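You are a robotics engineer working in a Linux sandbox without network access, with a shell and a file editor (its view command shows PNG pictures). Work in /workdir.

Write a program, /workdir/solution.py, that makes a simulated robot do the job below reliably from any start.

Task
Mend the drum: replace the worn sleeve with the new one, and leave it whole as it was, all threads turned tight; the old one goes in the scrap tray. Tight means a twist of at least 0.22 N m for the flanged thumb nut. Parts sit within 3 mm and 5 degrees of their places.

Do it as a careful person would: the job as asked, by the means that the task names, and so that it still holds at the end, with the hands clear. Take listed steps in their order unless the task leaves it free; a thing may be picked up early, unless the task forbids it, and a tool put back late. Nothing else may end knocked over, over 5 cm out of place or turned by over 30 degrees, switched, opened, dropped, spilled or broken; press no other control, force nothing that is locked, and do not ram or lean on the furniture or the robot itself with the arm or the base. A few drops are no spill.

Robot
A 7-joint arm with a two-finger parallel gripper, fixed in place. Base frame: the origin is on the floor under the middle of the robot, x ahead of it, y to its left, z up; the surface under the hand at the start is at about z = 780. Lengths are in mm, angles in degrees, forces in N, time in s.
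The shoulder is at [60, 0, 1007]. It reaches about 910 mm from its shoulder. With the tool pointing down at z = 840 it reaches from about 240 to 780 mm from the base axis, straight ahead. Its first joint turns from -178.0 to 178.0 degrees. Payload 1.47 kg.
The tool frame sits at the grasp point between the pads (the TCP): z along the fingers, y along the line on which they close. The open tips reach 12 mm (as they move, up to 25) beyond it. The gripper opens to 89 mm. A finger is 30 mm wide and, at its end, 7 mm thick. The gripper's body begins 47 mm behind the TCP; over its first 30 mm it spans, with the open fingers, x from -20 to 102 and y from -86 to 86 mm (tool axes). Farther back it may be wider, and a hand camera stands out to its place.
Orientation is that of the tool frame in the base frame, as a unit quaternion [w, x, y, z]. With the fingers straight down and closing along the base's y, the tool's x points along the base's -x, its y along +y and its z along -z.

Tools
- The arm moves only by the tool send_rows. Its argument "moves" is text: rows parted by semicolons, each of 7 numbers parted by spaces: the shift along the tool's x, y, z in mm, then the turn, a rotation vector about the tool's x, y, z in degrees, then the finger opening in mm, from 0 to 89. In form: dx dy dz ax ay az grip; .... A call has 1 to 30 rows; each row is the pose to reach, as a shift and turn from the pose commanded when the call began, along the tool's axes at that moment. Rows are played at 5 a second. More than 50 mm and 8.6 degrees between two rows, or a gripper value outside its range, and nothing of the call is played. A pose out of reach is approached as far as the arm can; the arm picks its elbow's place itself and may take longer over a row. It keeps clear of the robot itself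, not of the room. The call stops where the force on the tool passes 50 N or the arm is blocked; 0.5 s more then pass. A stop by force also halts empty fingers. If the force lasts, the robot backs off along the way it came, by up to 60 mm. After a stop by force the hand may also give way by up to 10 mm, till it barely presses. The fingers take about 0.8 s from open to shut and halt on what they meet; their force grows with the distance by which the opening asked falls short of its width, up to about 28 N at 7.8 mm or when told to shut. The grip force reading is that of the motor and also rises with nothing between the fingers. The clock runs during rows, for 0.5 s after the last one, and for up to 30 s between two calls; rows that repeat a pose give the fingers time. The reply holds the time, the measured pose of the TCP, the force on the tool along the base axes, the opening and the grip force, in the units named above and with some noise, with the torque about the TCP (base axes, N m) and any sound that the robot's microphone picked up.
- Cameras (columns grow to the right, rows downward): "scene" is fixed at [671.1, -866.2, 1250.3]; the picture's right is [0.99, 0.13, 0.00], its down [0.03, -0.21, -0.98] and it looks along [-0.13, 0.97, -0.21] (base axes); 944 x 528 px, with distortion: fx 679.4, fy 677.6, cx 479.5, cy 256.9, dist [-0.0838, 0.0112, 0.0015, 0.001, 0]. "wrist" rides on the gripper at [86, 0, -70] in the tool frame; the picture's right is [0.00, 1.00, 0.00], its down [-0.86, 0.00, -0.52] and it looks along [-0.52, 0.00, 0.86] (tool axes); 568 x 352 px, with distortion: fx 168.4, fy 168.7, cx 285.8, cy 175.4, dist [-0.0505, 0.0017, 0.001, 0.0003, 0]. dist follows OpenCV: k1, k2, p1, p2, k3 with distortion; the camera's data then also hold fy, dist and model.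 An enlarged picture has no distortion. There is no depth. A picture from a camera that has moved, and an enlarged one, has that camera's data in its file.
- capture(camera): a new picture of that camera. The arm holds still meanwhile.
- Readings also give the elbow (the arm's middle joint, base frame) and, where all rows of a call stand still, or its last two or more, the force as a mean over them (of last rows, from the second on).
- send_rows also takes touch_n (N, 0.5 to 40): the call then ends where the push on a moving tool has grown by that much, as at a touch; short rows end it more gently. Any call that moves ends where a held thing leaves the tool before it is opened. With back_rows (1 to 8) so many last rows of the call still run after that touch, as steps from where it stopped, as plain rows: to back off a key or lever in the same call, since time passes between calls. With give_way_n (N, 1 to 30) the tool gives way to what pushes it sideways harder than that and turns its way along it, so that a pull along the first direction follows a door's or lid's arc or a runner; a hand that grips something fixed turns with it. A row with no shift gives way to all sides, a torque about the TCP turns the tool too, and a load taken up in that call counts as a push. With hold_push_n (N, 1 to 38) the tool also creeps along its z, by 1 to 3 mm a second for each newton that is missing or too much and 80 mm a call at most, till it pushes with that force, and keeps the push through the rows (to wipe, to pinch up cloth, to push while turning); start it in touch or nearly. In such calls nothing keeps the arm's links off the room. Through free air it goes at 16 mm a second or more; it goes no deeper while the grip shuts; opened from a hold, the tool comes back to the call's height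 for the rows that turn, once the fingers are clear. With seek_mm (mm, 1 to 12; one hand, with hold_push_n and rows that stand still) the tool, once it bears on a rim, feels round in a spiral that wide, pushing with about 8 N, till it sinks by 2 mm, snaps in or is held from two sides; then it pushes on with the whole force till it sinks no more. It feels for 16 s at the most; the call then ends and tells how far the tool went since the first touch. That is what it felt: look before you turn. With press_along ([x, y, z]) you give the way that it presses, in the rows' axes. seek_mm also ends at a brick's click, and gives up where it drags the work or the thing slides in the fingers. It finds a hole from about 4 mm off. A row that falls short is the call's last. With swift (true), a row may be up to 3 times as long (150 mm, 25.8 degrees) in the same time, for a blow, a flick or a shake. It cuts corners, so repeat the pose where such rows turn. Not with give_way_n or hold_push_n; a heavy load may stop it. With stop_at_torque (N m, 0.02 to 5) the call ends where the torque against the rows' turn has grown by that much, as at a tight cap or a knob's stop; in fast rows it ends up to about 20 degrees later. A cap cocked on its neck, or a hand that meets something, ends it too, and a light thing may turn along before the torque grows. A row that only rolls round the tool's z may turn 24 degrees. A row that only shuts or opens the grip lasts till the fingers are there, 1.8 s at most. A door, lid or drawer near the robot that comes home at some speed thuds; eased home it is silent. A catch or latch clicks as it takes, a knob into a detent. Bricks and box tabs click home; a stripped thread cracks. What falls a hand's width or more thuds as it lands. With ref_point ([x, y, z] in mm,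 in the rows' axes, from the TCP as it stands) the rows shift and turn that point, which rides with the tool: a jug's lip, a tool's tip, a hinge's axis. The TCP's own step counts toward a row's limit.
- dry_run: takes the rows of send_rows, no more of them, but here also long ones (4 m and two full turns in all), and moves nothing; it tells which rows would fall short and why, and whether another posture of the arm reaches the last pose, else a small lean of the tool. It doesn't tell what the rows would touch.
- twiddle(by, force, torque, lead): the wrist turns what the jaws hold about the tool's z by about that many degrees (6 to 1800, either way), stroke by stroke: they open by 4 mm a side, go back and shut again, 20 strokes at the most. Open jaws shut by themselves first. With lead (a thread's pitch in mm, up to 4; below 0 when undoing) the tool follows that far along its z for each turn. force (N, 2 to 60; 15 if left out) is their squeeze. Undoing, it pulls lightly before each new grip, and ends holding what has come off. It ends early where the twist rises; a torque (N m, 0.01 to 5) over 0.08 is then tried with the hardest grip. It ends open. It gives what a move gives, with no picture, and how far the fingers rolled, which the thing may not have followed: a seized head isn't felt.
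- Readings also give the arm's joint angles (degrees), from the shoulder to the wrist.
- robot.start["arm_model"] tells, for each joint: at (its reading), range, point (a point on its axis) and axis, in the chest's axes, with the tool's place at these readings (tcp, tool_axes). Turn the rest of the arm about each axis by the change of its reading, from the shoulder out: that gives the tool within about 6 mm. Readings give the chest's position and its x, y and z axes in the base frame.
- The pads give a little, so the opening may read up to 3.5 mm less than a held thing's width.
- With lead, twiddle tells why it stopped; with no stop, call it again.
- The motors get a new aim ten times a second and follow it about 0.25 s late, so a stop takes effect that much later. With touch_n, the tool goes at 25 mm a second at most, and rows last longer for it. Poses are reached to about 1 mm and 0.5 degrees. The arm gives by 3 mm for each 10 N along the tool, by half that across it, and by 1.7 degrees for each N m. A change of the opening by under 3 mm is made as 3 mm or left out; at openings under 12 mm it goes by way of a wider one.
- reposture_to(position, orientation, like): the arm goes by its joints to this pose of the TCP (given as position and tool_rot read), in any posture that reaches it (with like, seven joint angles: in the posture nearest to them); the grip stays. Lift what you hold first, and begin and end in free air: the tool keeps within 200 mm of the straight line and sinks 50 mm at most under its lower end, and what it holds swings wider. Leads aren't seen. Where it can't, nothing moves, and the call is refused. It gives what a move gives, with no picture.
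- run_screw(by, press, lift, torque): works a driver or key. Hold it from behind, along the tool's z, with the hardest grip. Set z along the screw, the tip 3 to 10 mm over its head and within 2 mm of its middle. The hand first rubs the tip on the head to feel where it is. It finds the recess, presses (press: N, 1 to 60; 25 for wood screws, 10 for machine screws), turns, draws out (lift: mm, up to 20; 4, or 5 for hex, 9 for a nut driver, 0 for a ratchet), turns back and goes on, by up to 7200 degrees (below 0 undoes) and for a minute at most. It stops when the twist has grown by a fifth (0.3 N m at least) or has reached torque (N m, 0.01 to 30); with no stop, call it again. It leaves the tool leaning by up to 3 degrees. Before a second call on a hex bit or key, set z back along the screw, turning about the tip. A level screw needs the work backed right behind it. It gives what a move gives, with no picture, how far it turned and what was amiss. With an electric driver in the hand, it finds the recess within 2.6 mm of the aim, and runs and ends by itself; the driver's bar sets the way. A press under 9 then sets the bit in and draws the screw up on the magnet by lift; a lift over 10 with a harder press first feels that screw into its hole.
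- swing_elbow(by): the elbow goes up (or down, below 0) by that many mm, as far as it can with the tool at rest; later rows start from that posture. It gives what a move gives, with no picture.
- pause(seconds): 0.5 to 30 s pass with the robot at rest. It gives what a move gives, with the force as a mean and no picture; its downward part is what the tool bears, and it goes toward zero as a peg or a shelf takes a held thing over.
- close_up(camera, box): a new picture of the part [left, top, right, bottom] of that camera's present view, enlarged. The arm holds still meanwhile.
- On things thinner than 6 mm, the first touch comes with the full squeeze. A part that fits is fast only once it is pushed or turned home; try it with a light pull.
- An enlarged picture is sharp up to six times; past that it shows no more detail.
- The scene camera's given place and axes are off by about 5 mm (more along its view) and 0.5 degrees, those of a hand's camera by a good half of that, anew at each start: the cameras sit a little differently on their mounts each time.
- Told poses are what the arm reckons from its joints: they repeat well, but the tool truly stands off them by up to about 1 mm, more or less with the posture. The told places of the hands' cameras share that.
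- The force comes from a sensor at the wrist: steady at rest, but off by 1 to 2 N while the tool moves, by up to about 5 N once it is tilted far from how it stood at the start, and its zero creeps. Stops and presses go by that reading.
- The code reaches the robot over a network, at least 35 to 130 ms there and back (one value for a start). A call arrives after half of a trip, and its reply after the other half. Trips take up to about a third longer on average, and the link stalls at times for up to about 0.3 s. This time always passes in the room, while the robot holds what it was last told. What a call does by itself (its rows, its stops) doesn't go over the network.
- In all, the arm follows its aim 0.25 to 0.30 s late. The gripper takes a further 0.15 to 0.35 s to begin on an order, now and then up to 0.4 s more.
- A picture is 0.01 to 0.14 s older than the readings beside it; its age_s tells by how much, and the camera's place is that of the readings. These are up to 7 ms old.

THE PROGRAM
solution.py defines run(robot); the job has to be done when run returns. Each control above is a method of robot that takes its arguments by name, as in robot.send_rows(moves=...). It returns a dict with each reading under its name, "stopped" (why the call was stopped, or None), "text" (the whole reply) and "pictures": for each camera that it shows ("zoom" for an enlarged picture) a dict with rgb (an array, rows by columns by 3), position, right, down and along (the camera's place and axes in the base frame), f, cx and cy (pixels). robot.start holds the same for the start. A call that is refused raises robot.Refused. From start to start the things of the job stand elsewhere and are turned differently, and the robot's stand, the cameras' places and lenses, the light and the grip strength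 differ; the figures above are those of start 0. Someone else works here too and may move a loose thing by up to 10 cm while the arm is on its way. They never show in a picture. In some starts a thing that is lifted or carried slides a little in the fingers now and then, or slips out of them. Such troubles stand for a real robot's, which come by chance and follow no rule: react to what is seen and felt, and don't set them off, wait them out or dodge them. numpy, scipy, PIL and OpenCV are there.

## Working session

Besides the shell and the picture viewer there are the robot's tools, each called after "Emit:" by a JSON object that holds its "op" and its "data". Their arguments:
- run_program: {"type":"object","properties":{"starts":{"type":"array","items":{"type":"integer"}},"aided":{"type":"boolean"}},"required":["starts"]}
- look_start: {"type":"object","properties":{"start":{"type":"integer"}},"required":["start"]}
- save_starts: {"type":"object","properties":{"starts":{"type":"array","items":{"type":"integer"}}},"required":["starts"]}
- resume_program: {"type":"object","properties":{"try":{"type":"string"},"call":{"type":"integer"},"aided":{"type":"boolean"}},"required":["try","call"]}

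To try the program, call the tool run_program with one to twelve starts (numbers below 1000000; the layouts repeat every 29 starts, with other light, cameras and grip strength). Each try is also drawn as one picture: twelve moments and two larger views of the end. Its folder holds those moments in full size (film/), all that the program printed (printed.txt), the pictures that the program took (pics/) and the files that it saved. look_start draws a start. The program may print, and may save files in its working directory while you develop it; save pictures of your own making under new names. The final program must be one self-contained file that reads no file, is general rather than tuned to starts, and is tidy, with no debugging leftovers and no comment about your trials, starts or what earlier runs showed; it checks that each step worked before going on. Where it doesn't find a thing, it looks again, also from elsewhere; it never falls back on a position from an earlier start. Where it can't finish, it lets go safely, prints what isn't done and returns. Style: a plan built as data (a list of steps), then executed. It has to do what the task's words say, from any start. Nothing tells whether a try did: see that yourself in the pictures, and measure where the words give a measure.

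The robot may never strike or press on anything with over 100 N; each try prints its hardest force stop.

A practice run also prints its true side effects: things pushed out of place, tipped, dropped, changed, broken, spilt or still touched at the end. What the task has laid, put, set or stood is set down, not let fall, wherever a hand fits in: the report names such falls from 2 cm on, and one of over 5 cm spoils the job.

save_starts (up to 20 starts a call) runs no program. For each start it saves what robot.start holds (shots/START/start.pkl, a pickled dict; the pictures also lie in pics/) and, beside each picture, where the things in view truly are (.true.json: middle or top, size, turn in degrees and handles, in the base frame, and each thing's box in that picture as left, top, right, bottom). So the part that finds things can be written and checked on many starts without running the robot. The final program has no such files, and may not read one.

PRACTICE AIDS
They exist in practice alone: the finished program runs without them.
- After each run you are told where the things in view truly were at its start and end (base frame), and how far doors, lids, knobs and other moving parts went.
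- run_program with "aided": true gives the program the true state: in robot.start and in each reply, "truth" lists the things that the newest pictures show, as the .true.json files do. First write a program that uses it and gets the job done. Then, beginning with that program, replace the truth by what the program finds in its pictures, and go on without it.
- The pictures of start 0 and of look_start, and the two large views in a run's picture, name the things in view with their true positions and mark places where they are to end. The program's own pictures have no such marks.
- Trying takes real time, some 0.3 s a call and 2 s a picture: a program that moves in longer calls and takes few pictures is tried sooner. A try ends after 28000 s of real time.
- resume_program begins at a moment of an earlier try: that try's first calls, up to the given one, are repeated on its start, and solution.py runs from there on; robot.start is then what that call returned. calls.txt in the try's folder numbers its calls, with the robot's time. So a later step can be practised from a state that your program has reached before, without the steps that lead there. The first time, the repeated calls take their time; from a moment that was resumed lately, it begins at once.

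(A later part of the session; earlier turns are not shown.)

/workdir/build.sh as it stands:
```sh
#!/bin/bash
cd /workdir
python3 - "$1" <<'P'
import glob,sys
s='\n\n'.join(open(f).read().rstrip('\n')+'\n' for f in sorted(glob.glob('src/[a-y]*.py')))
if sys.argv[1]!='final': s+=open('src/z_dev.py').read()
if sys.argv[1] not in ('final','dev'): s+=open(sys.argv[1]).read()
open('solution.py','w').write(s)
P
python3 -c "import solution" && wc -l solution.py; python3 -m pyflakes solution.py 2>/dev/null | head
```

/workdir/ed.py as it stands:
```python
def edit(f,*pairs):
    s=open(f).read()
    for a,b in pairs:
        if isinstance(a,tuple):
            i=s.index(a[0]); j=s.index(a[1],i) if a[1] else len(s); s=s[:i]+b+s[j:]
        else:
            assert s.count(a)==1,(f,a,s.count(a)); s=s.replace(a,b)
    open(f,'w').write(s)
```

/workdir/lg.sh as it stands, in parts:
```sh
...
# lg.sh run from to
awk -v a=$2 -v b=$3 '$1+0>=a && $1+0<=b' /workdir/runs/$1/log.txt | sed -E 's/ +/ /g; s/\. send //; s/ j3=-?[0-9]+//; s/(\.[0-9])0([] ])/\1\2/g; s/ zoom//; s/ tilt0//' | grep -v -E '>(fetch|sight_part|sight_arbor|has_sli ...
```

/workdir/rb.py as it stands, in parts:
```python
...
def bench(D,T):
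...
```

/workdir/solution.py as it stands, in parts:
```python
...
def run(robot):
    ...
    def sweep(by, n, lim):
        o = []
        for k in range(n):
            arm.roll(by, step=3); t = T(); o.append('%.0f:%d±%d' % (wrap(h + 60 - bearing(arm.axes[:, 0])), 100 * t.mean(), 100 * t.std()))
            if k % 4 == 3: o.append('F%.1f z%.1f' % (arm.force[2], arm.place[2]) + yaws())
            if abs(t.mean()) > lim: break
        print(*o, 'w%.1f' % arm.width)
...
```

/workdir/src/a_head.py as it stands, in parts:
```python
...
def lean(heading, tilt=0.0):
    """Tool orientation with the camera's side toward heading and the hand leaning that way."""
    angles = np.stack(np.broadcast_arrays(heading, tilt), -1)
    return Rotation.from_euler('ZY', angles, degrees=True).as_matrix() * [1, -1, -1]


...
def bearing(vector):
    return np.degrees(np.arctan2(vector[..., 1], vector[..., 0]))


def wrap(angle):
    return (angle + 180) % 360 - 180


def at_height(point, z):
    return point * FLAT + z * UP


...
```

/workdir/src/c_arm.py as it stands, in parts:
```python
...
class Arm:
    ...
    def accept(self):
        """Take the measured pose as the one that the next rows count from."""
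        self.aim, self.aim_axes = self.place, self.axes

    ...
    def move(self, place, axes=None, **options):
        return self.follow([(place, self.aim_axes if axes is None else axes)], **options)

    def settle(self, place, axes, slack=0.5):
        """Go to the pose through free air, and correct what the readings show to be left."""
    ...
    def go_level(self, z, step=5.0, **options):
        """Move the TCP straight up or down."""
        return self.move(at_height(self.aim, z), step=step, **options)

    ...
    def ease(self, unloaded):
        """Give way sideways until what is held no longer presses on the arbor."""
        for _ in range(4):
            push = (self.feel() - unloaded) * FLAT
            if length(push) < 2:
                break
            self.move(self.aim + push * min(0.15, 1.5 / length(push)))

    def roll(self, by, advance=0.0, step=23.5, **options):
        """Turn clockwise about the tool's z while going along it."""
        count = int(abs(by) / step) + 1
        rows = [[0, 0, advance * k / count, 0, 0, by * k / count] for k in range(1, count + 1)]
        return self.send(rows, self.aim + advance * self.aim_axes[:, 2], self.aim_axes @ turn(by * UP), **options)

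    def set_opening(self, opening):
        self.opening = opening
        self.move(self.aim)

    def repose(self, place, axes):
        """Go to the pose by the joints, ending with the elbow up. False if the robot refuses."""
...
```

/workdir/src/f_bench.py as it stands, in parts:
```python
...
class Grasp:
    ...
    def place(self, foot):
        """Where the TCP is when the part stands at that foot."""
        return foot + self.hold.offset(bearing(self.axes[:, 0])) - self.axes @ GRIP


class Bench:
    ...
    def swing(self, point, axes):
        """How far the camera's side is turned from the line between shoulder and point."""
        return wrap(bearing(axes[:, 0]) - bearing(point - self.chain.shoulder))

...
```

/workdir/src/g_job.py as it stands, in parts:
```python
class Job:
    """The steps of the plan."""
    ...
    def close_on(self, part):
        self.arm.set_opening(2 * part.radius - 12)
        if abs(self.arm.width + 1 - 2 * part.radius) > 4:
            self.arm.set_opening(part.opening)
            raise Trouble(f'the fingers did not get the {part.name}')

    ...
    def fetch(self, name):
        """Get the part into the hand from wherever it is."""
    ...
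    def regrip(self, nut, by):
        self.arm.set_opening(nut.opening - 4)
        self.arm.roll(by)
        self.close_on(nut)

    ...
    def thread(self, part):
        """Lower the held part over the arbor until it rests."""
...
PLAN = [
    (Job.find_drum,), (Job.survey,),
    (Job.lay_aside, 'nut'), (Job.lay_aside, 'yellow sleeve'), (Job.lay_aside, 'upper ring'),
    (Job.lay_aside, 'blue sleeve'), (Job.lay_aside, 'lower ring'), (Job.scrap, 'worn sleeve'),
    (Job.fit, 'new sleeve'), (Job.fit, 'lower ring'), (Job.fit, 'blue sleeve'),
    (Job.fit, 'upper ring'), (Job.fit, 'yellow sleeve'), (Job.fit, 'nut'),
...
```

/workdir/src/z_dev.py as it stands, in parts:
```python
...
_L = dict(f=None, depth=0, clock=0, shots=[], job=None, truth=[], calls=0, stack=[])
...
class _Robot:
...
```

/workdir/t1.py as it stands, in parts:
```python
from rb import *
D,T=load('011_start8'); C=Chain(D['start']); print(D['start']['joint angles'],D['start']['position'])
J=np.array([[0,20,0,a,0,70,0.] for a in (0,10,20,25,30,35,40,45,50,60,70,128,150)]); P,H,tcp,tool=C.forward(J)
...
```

```bash
cd /workdir && cat > x1.py <<'E'

def run(robot):
    job = Job(robot); arm = job.arm; nut = job.bench.parts['nut']
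    c = np.array([t['centre'] for t in robot.start['truth'] if t['name'] == 'arbor block'][0]); h = bearing(c - job.shoulder)
    arm.repose(at_height(c, 1060), lean(h + 140)); arm.opening = nut.opening
    arm.settle(at_height(c, 1000), lean(h + 140)); arm.go_level(961); arm.settle(at_height(c, 961), lean(h + 140))
    un = arm.force; job.close_on(nut); arm.ease(un)
    note = arm.note
    def note2(r):
        note(r)
        for k in r:
            if 'sound' in k or 'heard' in k: print('SOUND', r[k])
    arm.note = note2
    def T(n=4):
        o = [arm.torque[2]]
        for _ in range(n - 1): arm.move(arm.aim); o.append(arm.torque[2])
        return np.array(o)
    def yaws():
        t = {t['name'][:5]: t for t in robot.capture(camera='wrist')['truth']}
        return '(b%d n%d y%d)' % (wrap(y0 - t['arbor']['yaw']), wrap(t['arbor']['yaw'] - t['flang']['yaw']), wrap(t['arbor']['yaw'] - t['yello']['yaw']))
    y0 = [t['yaw'] for t in robot.start['truth'] if t['name'] == 'arbor block'][0]
    def sweep(by, n, lim):
        o = []
        for k in range(n):
            arm.roll(by, by / 360, step=5); t = T(); o.append('%d±%d' % (100 * t.mean(), 100 * t.std()))
            if k % 4 == 3: o.append('F%.1f z%.1f' % (arm.force[2], arm.place[2]) + yaws())
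            if abs(t.mean()) > lim: break
        print('by', by, *o, 'w%.1f' % arm.width, yaws())
    def tw(**k):
        r = robot.twiddle(**k); arm.note(r); arm.accept()
        print(k, r['clock'], r['stopped'], r['position'][2], r['text'].split(']]')[-1][:300], yaws())
    print(yaws())
    if c[0] in (700, 596):
        arm.set_opening(46); arm.roll(140)
        tw(by=720, torque=0.3, lead=1); tw(by=360, torque=0.3, lead=1); tw(by=360, torque=0.45, lead=1)
        arm.set_opening(0); sweep(-3, 12, 9)
    else:
        sweep(10, 28, 0.6); sweep(-3, 12, 9)
    arm.set_opening(60); arm.go_level(1040)
E
./build.sh x1.py
```

```text
1370 solution.py
```

Emit:
{"op": "run_program", "data": {"starts": [0,11,2,4], "aided": true}}

```text
start 0: the program ran to its end; ended at 102 s after 74 calls; force stops 0; side effects: none; picture: runs/016_start0/film.png
truly, at the start (base frame, mm): arbor block middle [596.0, 297.0, 867.0], turned -47.0 degrees; new sleeve middle [718.0, 167.0, 796.0], turned -43.0 degrees; spacer ring middle [596.0, 297.0, 848.0], turned -47.0 degrees; blue sleeve middle [596.0, 297.0, 870.0], turned -47.0 degrees; spacer ring middle [596.0, 297.0, 892.0], turned -47.0 degrees; yellow sleeve middle [596.0, 297.0, 914.0], turned -47.0 degrees; flanged thumb nut middle [596.0, 297.0, 940.0], turned -47.0 degrees; worn sleeve middle [596.0, 297.0, 826.0], turned -47.0 degrees; scrap top [452.0, 398.0, 784.0], turned -63.0 degrees
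truly, at the end (base frame, mm): arbor block middle [596.0, 297.0, 867.0], turned -47.0 degrees; new sleeve middle [718.0, 167.0, 796.0], turned -43.0 degrees; spacer ring middle [596.0, 297.0, 848.0], turned -47.0 degrees; blue sleeve middle [596.0, 297.0, 870.0], turned -47.0 degrees; spacer ring middle [596.0, 297.0, 892.0], turned -47.0 degrees; yellow sleeve middle [596.0, 297.0, 914.0], turned -47.0 degrees; flanged thumb nut middle [596.0, 297.0, 940.0], turned -28.0 degrees; worn sleeve middle [596.0, 297.0, 826.0], turned -47.0 degrees; scrap top [452.0, 398.0, 784.0], turned -63.0 degrees; wooden holder middle [509.0, 141.0, 859.0], turned -45.0 degrees; leaflet middle [768.0, 391.0, 913.0], turned -43.0 degrees; scrap tray middle [452.0, 398.0, 797.0], turned -63.0 degrees
(b0 n0 y0)
{'by': 720, 'torque': 0.3, 'lead': 1} 30.9 the twist at the wrist rose to the torque asked for 960.4 
fingers rolled: 11.0
strokes: 2
stopped: the twist at the wrist rose to the torque asked for (b0 n9 y0)
{'by': 360, 'torque': 0.3, 'lead': 1} 43.6 the twist at the wrist rose to the torque asked for 960.3 
fingers rolled: 1.0
strokes: 2
stopped: the twist at the wrist rose to the torque asked for (b0 n10 y0)
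{'by': 360, 'torque': 0.45, 'lead': 1} 57.0 the twist at the wrist rose to the torque asked for 960.1 
fingers rolled: 1.0
strokes: 2
stopped: the twist at the wrist rose to the torque asked for (b0 n16 y0)
by -3 -38±13 -26±14 -24±5 -17±8 F0.3 z960.1(b0 n6 y0) -8±9 -13±5 -10±3 -7±6 F0.4 z960.2(b0 n-7 y0) -10±6 -6±4 -5±4 -8±1 F0.3 z960.2(b0 n-19 y0) w31.2 (b0 n-19 y0)

start 11: the program ran to its end; ended at 116 s after 78 calls; force stops 0; side effects: none; picture: runs/016_start11/film.png
truly, at the start (base frame, mm): arbor block middle [700.0, 72.0, 867.0], turned 3.0 degrees; new sleeve middle [788.0, 95.0, 796.0], turned -7.0 degrees; spacer ring middle [700.0, 72.0, 848.0], turned 3.0 degrees; blue sleeve middle [700.0, 72.0, 870.0], turned 3.0 degrees; spacer ring middle [700.0, 72.0, 892.0], turned 3.0 degrees; yellow sleeve middle [700.0, 72.0, 914.0], turned 3.0 degrees; flanged thumb nut middle [700.0, 72.0, 940.0], turned 3.0 degrees; worn sleeve middle [700.0, 72.0, 826.0], turned 3.0 degrees; scrap top [391.0, -8.0, 784.0], turned -19.0 degrees; wooden holder middle [610.0, -90.0, 859.0], turned 0.0 degrees; scrap tray middle [391.0, -8.0, 797.0], turned -19.0 degrees
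truly, at the end (base frame, mm): arbor block middle [700.0, 72.0, 867.0], turned 3.0 degrees; new sleeve middle [788.0, 95.0, 796.0], turned -7.0 degrees; spacer ring middle [700.0, 72.0, 848.0], turned 3.0 degrees; blue sleeve middle [700.0, 72.0, 870.0], turned 4.0 degrees; spacer ring middle [700.0, 72.0, 892.0], turned 4.0 degrees; yellow sleeve middle [700.0, 72.0, 914.0], turned 4.0 degrees; flanged thumb nut middle [700.0, 72.0, 940.0], turned 21.0 degrees; worn sleeve middle [700.0, 72.0, 826.0], turned 3.0 degrees; scrap top [391.0, -8.0, 784.0], turned -19.0 degrees; wooden holder middle [610.0, -90.0, 859.0], turned 0.0 degrees; leaflet middle [581.0, 255.0, 913.0], turned 2.0 degrees; wooden holder middle [1050.0, -5.0, 859.0], turned 102.0 degrees; scrap tray middle [391.0, -8.0, 797.0], turned -19.0 degrees; wooden holder middle [1063.0, 105.0, 859.0], turned 95.0 degrees; wooden holder middle [1066.0, -111.0, 859.0], turned 97.0 degrees
(b0 n0 y0)
{'by': 720, 'torque': 0.3, 'lead': 1} 39.7 the twist at the wrist rose to the torque asked for 960.6 
fingers rolled: 0.0
strokes: 2
stopped: the twist at the wrist rose to the torque asked for (b0 n6 y0)
{'by': 360, 'torque': 0.3, 'lead': 1} 54.8 the twist at the wrist rose to the torque asked for 960.6 
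fingers rolled: 21.0
strokes: 2
stopped: the twist at the wrist rose to the torque asked for (b0 n8 y0)
{'by': 360, 'torque': 0.45, 'lead': 1} 67.9 the twist at the wrist rose to the torque asked for 960.2 
fingers rolled: 9.0
strokes: 2
stopped: the twist at the wrist rose to the torque asked for (b0 n18 y0)
by -3 -23±14 -13±8 -12±12 -13±11 F0.2 z960.2(b0 n7 y-1) -6±11 -5±3 -6±4 -5±2 F0.3 z960.3(b0 n-5 y-1) -4±3 -4±0 0±5 0±5 F0.3 z960.3(b0 n-18 y-1) w31.1 (b0 n-18 y-1)

start 2: the program ran to its end; ended at 170 s after 189 calls; force stops 0; side effects: none; picture: runs/016_start2/film.png
truly, at the start (base frame, mm): arbor block middle [448.0, -382.0, 867.0], turned -141.0 degrees; new sleeve middle [261.0, -532.0, 796.0], turned -129.0 degrees; spacer ring middle [448.0, -382.0, 848.0], turned -141.0 degrees; blue sleeve middle [448.0, -382.0, 870.0], turned -141.0 degrees; spacer ring middle [448.0, -382.0, 892.0], turned -141.0 degrees; yellow sleeve middle [448.0, -382.0, 914.0], turned -141.0 degrees; flanged thumb nut middle [448.0, -382.0, 940.0], turned -141.0 degrees; worn sleeve middle [448.0, -382.0, 826.0], turned -141.0 degrees; scrap top [565.0, -274.0, 784.0], turned -133.0 degrees
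truly, at the end (base frame, mm): arbor block middle [447.0, -381.0, 867.0], turned -141.0 degrees; new sleeve middle [261.0, -532.0, 796.0], turned -129.0 degrees; spacer ring middle [447.0, -381.0, 848.0], turned -141.0 degrees; blue sleeve middle [447.0, -381.0, 870.0], turned -142.0 degrees; spacer ring middle [447.0, -381.0, 892.0], turned -142.0 degrees; yellow sleeve middle [447.0, -381.0, 914.0], turned -142.0 degrees; flanged thumb nut middle [447.0, -381.0, 940.0], turned 83.0 degrees; worn sleeve middle [447.0, -381.0, 826.0], turned -141.0 degrees; scrap top [565.0, -274.0, 784.0], turned -133.0 degrees; leaflet middle [562.0, -534.0, 913.0], turned -135.0 degrees; wooden holder middle [283.0, -297.0, 859.0], turned -135.0 degrees; scrap tray middle [565.0, -274.0, 797.0], turned -133.0 degrees; long plinth middle [756.0, -586.0, 860.0], turned -116.0 degrees; long plinth middle [753.0, -589.0, 828.0], turned -118.0 degrees; long plinth middle [750.0, -592.0, 796.0], turned -117.0 degrees
(b0 n0 y0)
by 10 16±12 10±7 -5±7 -13±6 F0.4 z961.7(b0 n7 y0) 25±2 26±3 8±7 5±0 F-2.9 z960.4(b0 n26 y0) 6±0 5±1 8±2 11±1 F-3.0 z960.2(b0 n66 y1) 16±5 20±6 0±4 -15±5 F-4.0 z960.2(b0 n84 y1) 24±8 45±8 31±7 9±4 F-6.0 z959.9(b0 n108 y1) 12±1 17±4 11±6 28±4 F-3.2 z960.0(b0 n143 y1) 7±9 -11±7 47±5 37±5 F-5.5 z960.0(b0 n144 y1) w33.1 (b0 n144 y1)
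by -3 7±5 11±10 19±7 -19±3 F-3.4 z960.4(b0 n144 y1) -47±4 -48±6 -42±1 -35±4 F-3.8 z960.1(b0 n143 y1) -28±7 -20±4 -16±1 -12±6 F-6.8 z959.7(b0 n136 y1) w33.4 (b0 n136 y1)

start 4: the program ran to its end; ended at 164 s after 187 calls; force stops 0; side effects: none; picture: runs/016_start4/film.png
truly, at the start (base frame, mm): arbor block middle [552.0, 19.0, 867.0], turned -61.0 degrees; new sleeve middle [665.0, -3.0, 796.0], turned -105.0 degrees; spacer ring middle [552.0, 19.0, 848.0], turned -61.0 degrees; blue sleeve middle [552.0, 19.0, 870.0], turned -61.0 degrees; spacer ring middle [552.0, 19.0, 892.0], turned -61.0 degrees; yellow sleeve middle [552.0, 19.0, 914.0], turned -61.0 degrees; flanged thumb nut middle [552.0, 19.0, 940.0], turned -61.0 degrees; worn sleeve middle [552.0, 19.0, 826.0], turned -61.0 degrees; scrap top [618.0, 397.0, 784.0], turned -98.0 degrees; wooden holder middle [510.0, 190.0, 859.0], turned -90.0 degrees
truly, at the end (base frame, mm): arbor block middle [552.0, 19.0, 867.0], turned -61.0 degrees; new sleeve middle [665.0, -3.0, 796.0], turned -105.0 degrees; spacer ring middle [552.0, 19.0, 848.0], turned -61.0 degrees; blue sleeve middle [552.0, 19.0, 870.0], turned -61.0 degrees; spacer ring middle [552.0, 19.0, 892.0], turned -61.0 degrees; yellow sleeve middle [553.0, 20.0, 914.0], turned -62.0 degrees; flanged thumb nut middle [552.0, 19.0, 940.0], turned -97.0 degrees; worn sleeve middle [552.0, 19.0, 826.0], turned -61.0 degrees; scrap top [618.0, 397.0, 784.0], turned -98.0 degrees; wooden holder middle [510.0, 190.0, 859.0], turned -90.0 degrees; wooden holder middle [595.0, -250.0, 859.0], turned 12.0 degrees; wooden holder middle [489.0, -266.0, 859.0], turned 7.0 degrees; wooden holder middle [705.0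, -263.0, 859.0], turned 5.0 degrees; leaflet middle [857.0, 210.0, 913.0], turned -89.0 degrees; wooden holder middle [613.0, -352.0, 859.0], turned -80.0 degrees; wooden holder middle [506.0, -368.0, 859.0], turned -84.0 degrees
(b0 n0 y0)
by 10 22±8 36±16 36±4 1±1 F-2.9 z960.1(b0 n19 y1) -2±2 19±7 5±4 -21±5 F-3.0 z960.1(b0 n37 y0) 47±3 30±7 8±12 -7±8 F-3.7 z960.0(b0 n37 y1) 48±16 36±12 25±3 7±1 F-3.1 z960.2(b0 n37 y1) -8±2 47±6 27±6 15±6 F-3.4 z960.1(b0 n37 y1) -2±4 45±7 39±5 22±1 F-2.6 z960.1(b0 n37 y1) 2±5 -32±4 50±2 36±1 F-2.2 z960.2(b0 n37 y1) w33.5 (b0 n37 y1)
by -3 -4±8 5±6 7±8 16±12 F-2.7 z959.8(b0 n37 y1) 10±4 -38±9 -48±9 -52±4 F-3.3 z959.8(b0 n37 y1) -37±8 -37±4 -28±9 -21±11 F-3.2 z959.9(b0 n36 y1) w33.5 (b0 n36 y1)
```

```bash
cd /workdir && cat > x2.py <<'E'

def run(robot):
    _L.update(f=open('log.txt', 'w'), shots=[], troubles=[], clock=0, calls=0); robot = _Robot(robot)
    job = Job(robot); arm = job.arm; nut = job.bench.parts['nut']
    for step, *a in PLAN[:4]:
        for _ in range(4):
            try: step(job, *a); break
            except Trouble: pass
    job.bench.stack_top = lambda: 930.0
    for _ in range(4):
        try: job.thread(job.fetch('nut')); break
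        except Trouble: pass
    def T(n=4):
        o = [arm.torque[2]]
        for _ in range(n - 1): arm.move(arm.aim); o.append(arm.torque[2])
        return np.array(o)
    def yaws():
        t = {t['name'][:5]: t for t in robot.capture(camera='wrist')['truth']}
        return '(b%d n%d %s)' % (wrap(y0 - t['arbor']['yaw']), wrap(t['arbor']['yaw'] - t['flang']['yaw']), t['flang']['foot_top_z'][0])
    y0 = [t['yaw'] for t in robot.start['truth'] if t['name'] == 'arbor block'][0]
    def sweep(by, n, lim):
        o = []
        for k in range(n):
            arm.roll(by, by / 360, step=5); t = T(); o.append('%d±%d' % (100 * t.mean(), 100 * t.std()))
            if k % 4 == 3: o.append('F%.1f z%.1f' % (arm.force[2], arm.place[2]) + yaws())
            if abs(t.mean()) > lim: break
        print('by', by, *o, 'w%.1f' % arm.width, yaws())
    print(yaws())
    for k in range(14):
        ok = arm.roll(288, 0.8, 12 if k > 6 else 23.5, stop_at_torque=0.15); print(k, arm.place[2], arm.force[2], yaws(), end='; ')
        if not ok: break
        job.regrip(nut, -288)
    arm.set_opening(45); arm.roll(-72 * int((150 - job.swing()) / 72)); arm.set_opening(0)
    sweep(-5, 8, 9); sweep(5, 20, 0.6); sweep(10, 16, 0.6); sweep(-4, 12, 9)
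    arm.set_opening(60); arm.go_level(1040)
E
./build.sh x2.py
```

```text
1366 solution.py
```

Emit:
{"op": "run_program", "data": {"starts": [2,4], "aided": true}}

```text
start 2: the program ran to its end; ended at 552 s after 427 calls; force stops 0; side effects: none; picture: runs/017_start2/film.png
truly, at the start (base frame, mm): arbor block middle [448.0, -382.0, 867.0], turned -141.0 degrees; new sleeve middle [261.0, -532.0, 796.0], turned -129.0 degrees; spacer ring middle [448.0, -382.0, 848.0], turned -141.0 degrees; blue sleeve middle [448.0, -382.0, 870.0], turned -141.0 degrees; spacer ring middle [448.0, -382.0, 892.0], turned -141.0 degrees; yellow sleeve middle [448.0, -382.0, 914.0], turned -141.0 degrees; flanged thumb nut middle [448.0, -382.0, 940.0], turned -141.0 degrees; worn sleeve middle [448.0, -382.0, 826.0], turned -141.0 degrees; scrap top [565.0, -274.0, 784.0], turned -133.0 degrees
truly, at the end (base frame, mm): arbor block middle [448.0, -382.0, 867.0], turned -141.0 degrees; new sleeve middle [261.0, -532.0, 796.0], turned -129.0 degrees; spacer ring middle [448.0, -382.0, 848.0], turned -141.0 degrees; blue sleeve middle [448.0, -382.0, 870.0], turned -141.0 degrees; spacer ring middle [448.0, -382.0, 892.0], turned -141.0 degrees; yellow sleeve middle [253.0, -426.0, 796.0], turned -127.0 degrees; flanged thumb nut middle [448.0, -382.0, 940.0], turned -10.0 degrees; worn sleeve middle [448.0, -382.0, 826.0], turned -141.0 degrees; scrap top [565.0, -274.0, 784.0], turned -133.0 degrees; leaflet middle [562.0, -534.0, 913.0], turned -135.0 degrees; wooden holder middle [283.0, -297.0, 859.0], turned -135.0 degrees; scrap tray middle [565.0, -274.0, 797.0], turned -133.0 degrees; long plinth middle [756.0, -586.0,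 860.0], turned -116.0 degrees; long plinth middle [753.0, -589.0, 828.0], turned -118.0 degrees; long plinth middle [750.0, -592.0, 796.0], turned -117.0 degrees
(b0 n-83 937.0)
0 967.1 -2.7 (b0 n-155 936.0); 1 966.4 0.3 (b0 n132 935.0); 2 965.8 0.3 (b0 n61 934.0); 3 965.5 0.1 (b0 n-20 933.0); 4 964.4 0.0 (b0 n-93 932.0); 5 963.9 -0.1 (b0 n-154 931.0); 6 962.4 0.1 (b0 n133 930.0); 7 962.0 -0.2 (b0 n-96 930.0); by -5 -7±1 1±0 12±0 -17±1 F0.7 z961.7(b0 n-99 930.0) -11±1 -6±0 -4±0 -2±1 F0.6 z961.7(b0 n-119 930.0) w31.2 (b0 n-119 930.0)
by 5 2±0 4±1 8±1 14±1 F0.5 z961.6(b0 n-99 930.0) 20±0 25±3 27±1 57±0 F0.3 z961.5(b0 n-82 930.0) 44±1 36±0 28±1 23±0 F0.1 z960.1(b0 n-82 930.0) 7±0 3±0 -5±0 -7±0 F-1.3 z960.4(b0 n-82 930.0) 52±2 44±3 35±3 30±2 F-5.5 z960.4(b0 n-82 930.0) w33.4 (b0 n-82 930.0)
by 10 11±0 -4±0 53±1 40±1 F-4.2 z960.6(b0 n-82 930.0) 23±1 7±1 -16±1 48±1 F-2.9 z960.6(b0 n-82 930.0) 31±1 10±0 -4±1 56±2 F-3.0 z960.5(b0 n-82 930.0) 42±0 21±1 0±1 -13±1 F-2.4 z960.6(b0 n-82 930.0) w31.5 (b0 n-82 930.0)
by -4 -30±0 -27±0 -23±0 -18±0 F-2.7 z960.7(b0 n-98 930.0) -13±0 -8±0 -4±0 -3±0 F-2.6 z960.8(b0 n-115 930.0) -4±0 -4±0 -3±0 -3±0 F-3.0 z960.9(b0 n-131 930.0) w31.5 (b0 n-131 930.0)

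start 4: the program ran to its end; ended at 503 s after 369 calls; force stops 0; side effects: none; picture: runs/017_start4/film.png
truly, at the start (base frame, mm): arbor block middle [552.0, 19.0, 867.0], turned -61.0 degrees; new sleeve middle [665.0, -3.0, 796.0], turned -105.0 degrees; spacer ring middle [552.0, 19.0, 848.0], turned -61.0 degrees; blue sleeve middle [552.0, 19.0, 870.0], turned -61.0 degrees; spacer ring middle [552.0, 19.0, 892.0], turned -61.0 degrees; yellow sleeve middle [552.0, 19.0, 914.0], turned -61.0 degrees; flanged thumb nut middle [552.0, 19.0, 940.0], turned -61.0 degrees; worn sleeve middle [552.0, 19.0, 826.0], turned -61.0 degrees; scrap top [618.0, 397.0, 784.0], turned -98.0 degrees; wooden holder middle [510.0, 190.0, 859.0], turned -90.0 degrees
truly, at the end (base frame, mm): arbor block middle [552.0, 19.0, 867.0], turned -61.0 degrees; new sleeve middle [665.0, -3.0, 796.0], turned -105.0 degrees; spacer ring middle [552.0, 19.0, 848.0], turned -61.0 degrees; blue sleeve middle [552.0, 19.0, 870.0], turned -61.0 degrees; spacer ring middle [552.0, 19.0, 892.0], turned -61.0 degrees; yellow sleeve middle [657.0, -76.0, 796.0], turned 124.0 degrees; flanged thumb nut middle [552.0, 19.0, 940.0], turned -27.0 degrees; worn sleeve middle [552.0, 19.0, 826.0], turned -61.0 degrees; scrap top [618.0, 397.0, 784.0], turned -98.0 degrees; wooden holder middle [510.0, 190.0, 859.0], turned -90.0 degrees; wooden holder middle [595.0, -250.0, 859.0], turned 12.0 degrees; wooden holder middle [489.0, -266.0, 859.0], turned 7.0 degrees; wooden holder middle [705.0, -263.0, 859.0], turned 5.0 degrees; leaflet middle [857.0, 210.0, 913.0], turned -89.0 degrees; wooden holder middle [613.0, -352.0, 859.0], turned -80.0 degrees;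 wooden holder middle [506.0, -368.0, 859.0], turned -84.0 degrees
(b0 n9 937.0)
0 967.4 -2.5 (b0 n-63 936.0); 1 966.2 -0.1 (b0 n-135 935.0); 2 965.7 -0.1 (b0 n148 934.0); 3 965.0 -0.2 (b0 n76 933.0); 4 964.3 0.0 (b0 n4 932.0); 5 963.5 0.4 (b0 n-68 931.0); 6 962.5 0.0 (b0 n-140 930.0); 7 962.5 0.3 (b0 n-2 930.0); by -5 -17±0 -12±0 -4±0 -3±1 F0.2 z962.7(b0 n-22 930.0) -3±0 -2±0 -1±1 -2±0 F0.3 z962.7(b0 n-42 930.0) w32.8 (b0 n-42 930.0)
by 5 -1±0 2±0 0±0 0±1 F0.2 z962.6(b0 n-24 930.0) 1±0 -4±0 4±0 8±0 F0.2 z962.5(b0 n-12 930.0) 12±0 20±0 24±1 28±0 F0.2 z962.5(b0 n8 930.0) 62±0 w32.0 (b0 n10 930.0)
by 10 39±1 22±2 5±0 -8±0 F-0.0 z962.4(b0 n10 930.0) 48±4 29±2 14±0 -1±0 F0.5 z962.4(b0 n10 930.0) 61±0 w32.0 (b0 n10 930.0)
by -4 -28±1 -26±0 -14±4 -19±0 F0.1 z962.7(b0 n-2 930.0) -15±1 -10±1 -6±1 -3±0 F0.1 z962.7(b0 n-18 930.0) -1±0 -1±1 0±1 -1±0 F0.2 z962.8(b0 n-34 930.0) w31.2 (b0 n-34 930.0)
```

```bash
cd /workdir && grep -A3 "^      flanged" runs/005_start0/printed.txt | grep flanged | tr '\n' ' '; grep -E "fingers rolled|^stopped" runs/005_start0/printed.txt | tr '\n' ' '; python3 - <<'E'
from ed import edit
edit('x1.py',(("    print(yaws())\n    if c[0] in", "    arm.set_opening(60)"),"""    arm.set_opening(0)
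    arm.go_level(arm.aim[2] - {596: 4, 700: 8, 448: 14, 552: 8}.get(c[0], 8), 1)
    sweep(20, 4, 0.6); sweep(6, 20, 0.5); sweep(-5, 12, 9); sweep(5, 16, 0.5)
    arm.go_level(961); sweep(-5, 12, 9)
"""))
E
./build.sh x1.py
```

```text
      flanged thumb nut [596.0, 297.0, 941.0] -37.0 0       flanged thumb nut [596.0, 297.0, 942.0] -38.0 0       flanged thumb nut [596.0, 297.0, 945.0] 133.0 0       flanged thumb nut [596.0, 297.0, 947.0] 132.0 0       flanged thumb nut [596.0, 297.0, 947.0] -64.0 0       flanged thumb nut [597.0, 296.0, 952.0] 131.0 1 fingers rolled: -360.0 fingers rolled: -360.0 fingers rolled: -890.0 fingers rolled: -720.0 fingers rolled: -357.0 fingers rolled: -721.0 stopped: it has come off its thread and is still held 1367 solution.py
```

Emit:
{"op": "run_program", "data": {"starts": [0,11,2,4], "aided": true}}

```text
start 0: the program ran to its end; ended at 243 s after 291 calls; force stops 0; side effects: none; picture: runs/018_start0/film.png
truly, at the start (base frame, mm): arbor block middle [596.0, 297.0, 867.0], turned -47.0 degrees; new sleeve middle [718.0, 167.0, 796.0], turned -43.0 degrees; spacer ring middle [596.0, 297.0, 848.0], turned -47.0 degrees; blue sleeve middle [596.0, 297.0, 870.0], turned -47.0 degrees; spacer ring middle [596.0, 297.0, 892.0], turned -47.0 degrees; yellow sleeve middle [596.0, 297.0, 914.0], turned -47.0 degrees; flanged thumb nut middle [596.0, 297.0, 940.0], turned -47.0 degrees; worn sleeve middle [596.0, 297.0, 826.0], turned -47.0 degrees; scrap top [452.0, 398.0, 784.0], turned -63.0 degrees
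truly, at the end (base frame, mm): arbor block middle [596.0, 297.0, 867.0], turned -47.0 degrees; new sleeve middle [718.0, 167.0, 796.0], turned -43.0 degrees; spacer ring middle [596.0, 297.0, 848.0], turned -47.0 degrees; blue sleeve middle [596.0, 297.0, 870.0], turned -47.0 degrees; spacer ring middle [596.0, 297.0, 892.0], turned -47.0 degrees; yellow sleeve middle [596.0, 298.0, 914.0], turned -47.0 degrees; flanged thumb nut middle [596.0, 297.0, 940.0], turned 148.0 degrees; worn sleeve middle [596.0, 297.0, 826.0], turned -47.0 degrees; scrap top [452.0, 398.0, 784.0], turned -63.0 degrees; wooden holder middle [509.0, 141.0, 859.0], turned -45.0 degrees; leaflet middle [768.0, 391.0, 913.0], turned -43.0 degrees; scrap tray middle [452.0, 398.0, 797.0], turned -63.0 degrees
by 20 2±0 2±0 2±0 3±0 F4.5 z959.8(b0 n66 y0) w31.2 (b0 n66 y0)
by 6 3±1 1±2 4±1 2±2 F4.2 z959.7(b0 n90 y0) 1±3 3±2 4±1 3±1 F4.2 z959.5(b0 n114 y0) 2±3 2±2 3±2 14±7 F3.8 z959.4(b0 n138 y0) 11±1 10±3 9±2 16±5 F4.2 z959.2(b0 n161 y1) 42±0 47±3 33±1 22±7 F3.5 z958.0(b0 n167 y1) w33.5 (b0 n167 y1)
by -5 -7±1 -8±4 -5±2 -7±2 F3.9 z958.1(b0 n147 y0) -2±4 -1±3 5±4 -2±2 F4.4 z958.1(b0 n128 y0) -3±2 0±1 -4±0 0±4 F4.5 z958.2(b0 n108 y0) w33.5 (b0 n108 y0)
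by 5 2±5 3±2 4±3 1±4 F4.5 z958.2(b0 n128 y0) 0±3 5±1 4±2 5±2 F4.2 z958.2(b0 n148 y0) 4±2 8±2 11±4 27±3 F4.5 z958.0(b0 n167 y1) 29±1 21±1 11±0 0±3 F5.4 z958.7(b0 n167 y1) w32.5 (b0 n167 y1)
by -5 -37±9 -23±3 -23±7 -14±8 F-6.2 z959.8(b0 n166 y1) -8±5 -2±5 10±4 7±6 F-5.8 z959.9(b0 n166 y1) -53±5 -40±5 -28±5 -28±2 F-6.5 z959.9(b0 n165 y0) w33.5 (b0 n165 y0)

start 11: the program ran to its end; ended at 249 s after 277 calls; force stops 0; side effects: none; picture: runs/018_start11/film.png
truly, at the start (base frame, mm): arbor block middle [700.0, 72.0, 867.0], turned 3.0 degrees; new sleeve middle [788.0, 95.0, 796.0], turned -7.0 degrees; spacer ring middle [700.0, 72.0, 848.0], turned 3.0 degrees; blue sleeve middle [700.0, 72.0, 870.0], turned 3.0 degrees; spacer ring middle [700.0, 72.0, 892.0], turned 3.0 degrees; yellow sleeve middle [700.0, 72.0, 914.0], turned 3.0 degrees; flanged thumb nut middle [700.0, 72.0, 940.0], turned 3.0 degrees; worn sleeve middle [700.0, 72.0, 826.0], turned 3.0 degrees; scrap top [391.0, -8.0, 784.0], turned -19.0 degrees; wooden holder middle [610.0, -90.0, 859.0], turned 0.0 degrees; scrap tray middle [391.0, -8.0, 797.0], turned -19.0 degrees
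truly, at the end (base frame, mm): arbor block middle [700.0, 72.0, 867.0], turned 3.0 degrees; new sleeve middle [788.0, 95.0, 796.0], turned -7.0 degrees; spacer ring middle [700.0, 72.0, 848.0], turned 4.0 degrees; blue sleeve middle [700.0, 72.0, 870.0], turned 4.0 degrees; spacer ring middle [700.0, 72.0, 892.0], turned 4.0 degrees; yellow sleeve middle [701.0, 72.0, 914.0], turned 4.0 degrees; flanged thumb nut middle [700.0, 72.0, 940.0], turned -161.0 degrees; worn sleeve middle [700.0, 72.0, 826.0], turned 4.0 degrees; scrap top [391.0, -8.0, 784.0], turned -19.0 degrees; wooden holder middle [610.0, -90.0, 859.0], turned 0.0 degrees; leaflet middle [581.0, 255.0, 913.0], turned 2.0 degrees; wooden holder middle [1050.0, -5.0, 859.0], turned 102.0 degrees; scrap tray middle [391.0, -8.0, 797.0], turned -19.0 degrees; wooden holder middle [1063.0, 105.0, 859.0], turned 95.0 degrees; wooden holder middle [1066.0, -111.0, 859.0], turned 97.0 degrees
by 20 3±1 3±0 2±1 3±1 F7.9 z960.2(b0 n81 y0) w33.7 (b0 n81 y0)
by 6 3±0 2±0 3±0 3±0 F8.4 z959.9(b0 n105 y0) 3±1 2±0 2±1 4±0 F7.9 z959.7(b0 n129 y0) 3±2 2±0 2±1 4±2 F7.5 z959.5(b0 n154 y0) 3±1 5±3 32±1 30±1 F7.2 z958.8(b0 n166 y0) 19±1 9±0 -1±1 52±3 F7.0 z959.3(b0 n166 y0) w31.8 (b0 n166 y0)
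by -5 -2±2 -1±1 -2±3 -2±1 F6.9 z959.3(b0 n148 y0) -2±1 -3±1 -2±2 -2±1 F6.6 z959.4(b0 n128 y0) -4±1 -3±1 -3±0 -2±1 F6.4 z959.3(b0 n108 y0) w31.4 (b0 n108 y0)
by 5 2±0 2±0 3±1 5±2 F6.6 z959.3(b0 n128 y0) 4±0 3±0 1±2 3±5 F6.8 z959.2(b0 n148 y0) 4±2 3±1 1±0 53±2 F6.8 z959.2(b0 n166 y0) w31.4 (b0 n166 y0)
by -5 -26±5 -41±8 -30±12 -22±13 F-3.6 z960.4(b0 n165 y0) -21±11 -13±10 -3±8 -8±2 F-3.0 z960.4(b0 n165 y0) 11±2 -32±4 -45±10 -43±7 F-3.4 z960.5(b0 n164 y-1) w32.9 (b0 n164 y-1)

start 2: the program ran to its end; ended at 244 s after 281 calls; force stops 0; side effects: none; picture: runs/018_start2/film.png
truly, at the start (base frame, mm): arbor block middle [448.0, -382.0, 867.0], turned -141.0 degrees; new sleeve middle [261.0, -532.0, 796.0], turned -129.0 degrees; spacer ring middle [448.0, -382.0, 848.0], turned -141.0 degrees; blue sleeve middle [448.0, -382.0, 870.0], turned -141.0 degrees; spacer ring middle [448.0, -382.0, 892.0], turned -141.0 degrees; yellow sleeve middle [448.0, -382.0, 914.0], turned -141.0 degrees; flanged thumb nut middle [448.0, -382.0, 940.0], turned -141.0 degrees; worn sleeve middle [448.0, -382.0, 826.0], turned -141.0 degrees; scrap top [565.0, -274.0, 784.0], turned -133.0 degrees
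truly, at the end (base frame, mm): arbor block middle [448.0, -382.0, 867.0], turned -141.0 degrees; new sleeve middle [261.0, -532.0, 796.0], turned -129.0 degrees; spacer ring middle [448.0, -382.0, 848.0], turned -141.0 degrees; blue sleeve middle [448.0, -382.0, 870.0], turned -141.0 degrees; spacer ring middle [448.0, -381.0, 892.0], turned -141.0 degrees; yellow sleeve middle [448.0, -382.0, 914.0], turned -141.0 degrees; flanged thumb nut middle [448.0, -382.0, 940.0], turned 54.0 degrees; worn sleeve middle [448.0, -382.0, 826.0], turned -141.0 degrees; scrap top [565.0, -274.0, 784.0], turned -133.0 degrees; leaflet middle [562.0, -534.0, 913.0], turned -135.0 degrees; wooden holder middle [283.0, -297.0, 859.0], turned -135.0 degrees; scrap tray middle [565.0, -274.0, 797.0], turned -133.0 degrees; long plinth middle [756.0, -586.0, 860.0], turned -116.0 degrees; long plinth middle [753.0, -589.0, 828.0], turned -118.0 degrees; long plinth middle [750.0, -592.0, 796.0], turned -117.0 degrees
by 20 4±0 0±1 2±0 3±0 F20.1 z959.0(b0 n91 y0) w31.2 (b0 n91 y0)
by 6 5±1 4±0 3±0 1±1 F19.2 z958.8(b0 n115 y0) 3±1 3±1 2±0 0±1 F18.8 z958.8(b0 n139 y0) 2±1 2±1 2±1 1±1 F17.9 z958.7(b0 n163 y0) 35±2 37±1 36±2 25±1 F15.5 z958.2(b0 n166 y0) 18±3 20±0 20±1 15±1 F17.0 z959.0(b0 n166 y0) w31.2 (b0 n166 y0)
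by -5 -2±2 0±1 0±2 -2±1 F17.0 z959.1(b0 n146 y0) 0±2 0±2 -1±1 -3±1 F16.3 z959.2(b0 n126 y0) -2±1 -2±3 -3±1 0±1 F15.9 z959.2(b0 n106 y0) w31.2 (b0 n106 y0)
by 5 2±1 1±2 -1±0 3±3 F16.3 z959.2(b0 n126 y0) 1±3 3±1 0±2 1±0 F17.5 z959.0(b0 n146 y0) 0±2 2±1 2±3 0±0 F18.0 z959.2(b0 n166 y0) 53±1 w31.9 (b0 n167 y0)
by -5 -25±1 -42±6 -31±7 -17±7 F-4.7 z959.7(b0 n166 y0) -24±4 -17±5 -3±7 2±3 F-5.1 z959.9(b0 n166 y0) 8±2 -9±6 -45±8 -35±11 F-5.2 z960.0(b0 n165 y0) w32.7 (b0 n165 y0)

start 4: the program ran to its end; ended at 219 s after 255 calls; force stops 0; side effects: none; picture: runs/018_start4/film.png
truly, at the start (base frame, mm): arbor block middle [552.0, 19.0, 867.0], turned -61.0 degrees; new sleeve middle [665.0, -3.0, 796.0], turned -105.0 degrees; spacer ring middle [552.0, 19.0, 848.0], turned -61.0 degrees; blue sleeve middle [552.0, 19.0, 870.0], turned -61.0 degrees; spacer ring middle [552.0, 19.0, 892.0], turned -61.0 degrees; yellow sleeve middle [552.0, 19.0, 914.0], turned -61.0 degrees; flanged thumb nut middle [552.0, 19.0, 940.0], turned -61.0 degrees; worn sleeve middle [552.0, 19.0, 826.0], turned -61.0 degrees; scrap top [618.0, 397.0, 784.0], turned -98.0 degrees; wooden holder middle [510.0, 190.0, 859.0], turned -90.0 degrees
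truly, at the end (base frame, mm): arbor block middle [553.0, 19.0, 867.0], turned -61.0 degrees; new sleeve middle [665.0, -3.0, 796.0], turned -105.0 degrees; spacer ring middle [553.0, 19.0, 848.0], turned -61.0 degrees; blue sleeve middle [552.0, 19.0, 870.0], turned -61.0 degrees; spacer ring middle [553.0, 20.0, 892.0], turned -61.0 degrees; yellow sleeve middle [553.0, 19.0, 914.0], turned -61.0 degrees; flanged thumb nut middle [553.0, 19.0, 940.0], turned -175.0 degrees; worn sleeve middle [553.0, 19.0, 826.0], turned -61.0 degrees; scrap top [618.0, 397.0, 784.0], turned -98.0 degrees; wooden holder middle [510.0, 190.0, 859.0], turned -90.0 degrees; wooden holder middle [595.0, -250.0, 859.0], turned 12.0 degrees; wooden holder middle [489.0, -266.0, 859.0], turned 7.0 degrees; wooden holder middle [705.0, -263.0, 859.0], turned 5.0 degrees; leaflet middle [857.0, 210.0, 913.0], turned -89.0 degrees; wooden holder middle [613.0, -352.0, 859.0], turned -80.0 degrees; wooden holder middle [506.0, -368.0, 859.0], turned -84.0 degrees
by 20 0±1 0±2 1±1 3±0 F12.1 z960.2(b0 n80 y0) w31.2 (b0 n80 y0)
by 6 1±2 1±1 1±1 1±1 F11.0 z960.0(b0 n103 y0) 0±2 3±1 1±1 3±1 F10.6 z959.7(b0 n127 y0) 0±2 0±1 0±2 0±2 F11.1 z959.5(b0 n151 y0) 2±2 2±1 53±2 w31.7 (b0 n167 y0)
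by -5 -1±1 -2±3 -1±2 -1±0 F8.9 z959.0(b0 n149 y0) 0±2 -1±1 -1±1 -2±2 F8.7 z959.0(b0 n129 y0) 0±2 -2±3 -3±1 -2±1 F9.0 z959.2(b0 n109 y0) w31.2 (b0 n109 y0)
by 5 1±0 1±2 2±2 0±2 F8.8 z959.2(b0 n128 y0) 0±1 -1±2 0±1 1±0 F9.2 z959.1(b0 n148 y1) 1±2 2±1 1±1 57±1 F8.8 z959.0(b0 n167 y1) w31.7 (b0 n167 y1)
by -5 -34±5 -25±17 -9±1 -5±1 F-5.6 z959.1(b0 n156 y0) -6±0 -5±1 -4±0 -4±1 F-5.5 z959.3(b0 n135 y0) -6±1 -2±0 -5±1 -5±0 F-5.6 z959.7(b0 n114 y0) w32.5 (b0 n114 y0)
```

```bash
cd /workdir && grep -E "<twist|stop_" runs/011_start11/log.txt | sed -E 's/ +/ /g' | awk '/twist/{printf "%s ",$NF; next}{print}' | cut -c1-330 | head -14; python3 - <<'E'
from ed import edit
edit('x2.py',("PLAN[:4]","PLAN[:2]"),("    sweep(-5, 8, 9); sweep(5, 20, 0.6); sweep(10, 16, 0.6); sweep(-4, 12, 9)\n","""    z = arm.aim[2]; press = job.bench.arbor[0] > 570
    if press: arm.go_level(z - 8, 1)
    sweep(-5, 8, 9); sweep(5, 16, 0.6); sweep(10, 16, 0.6)
    arm.go_level(z if press else z - 8, 1); sweep(-4, 12, 9); sweep(8, 16, 0.6)
"""),("arm.roll(288, 0.8","arm.roll(288, 1.0"))
E
./build.sh x2.py
```

```text
 964.2 #448 . send 13 stop_=0.15 [700.7 71.2 967.0] F [-2.5 -2.1 -0.7] T0.05 w33.3 j3=-30 
 973.3 #452 . send 13 stop_=0.15 [700.6 71.0 965.9] F [-1.9 -3.4 0.4] T0.05 w33.7 j3=-31 
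 982.5 #456 . send 13 stop_=0.15 [701.0 71.4 965.7] F [0.6 -1.2 0.2] T0.02 w31.1 j3=-31 
 991.8 #460 . send 13 stop_=0.15 [701.1 71.6 964.7] F [-0.1 -1.2 0.3] T0.00 w33.7 j3=-29 
1001.0 #464 . send 13 stop_=0.15 [700.5 71.1 963.8] F [-1.8 -2.5 0.4] T0.05 w32.9 j3=-30 
1010.7 #468 . send 13 stop_=0.15 [700.8 71.0 962.6] F [-1.4 -3.0 0.4] T0.03 w32.9 j3=-31 
1019.8 #472 . send 13 stop_=0.15 [700.7 71.1 962.4] F [-2.1 -2.6 0.4] T0.04 w34.0 j3=-32 
1029.0 #476 . send 25 stop_=0.15 [701.2 71.4 961.7] F [-0.20 0.00 0.50] T-0.26 w31.4 j3=-8 in row 14: the torque grew by the amount asked
0.01 0.13 0.10 0.20 0.16 0.12 0.19 0.10 0.22 0.15 0.06 0.03 0.04 0.05 0.05 0.04 0.02 0.03 0.06 0.04 0.05 0.05 0.06 0.05 0.06 0.10 0.06 0.06 0.10 0.13 0.06 
1369 solution.py
```

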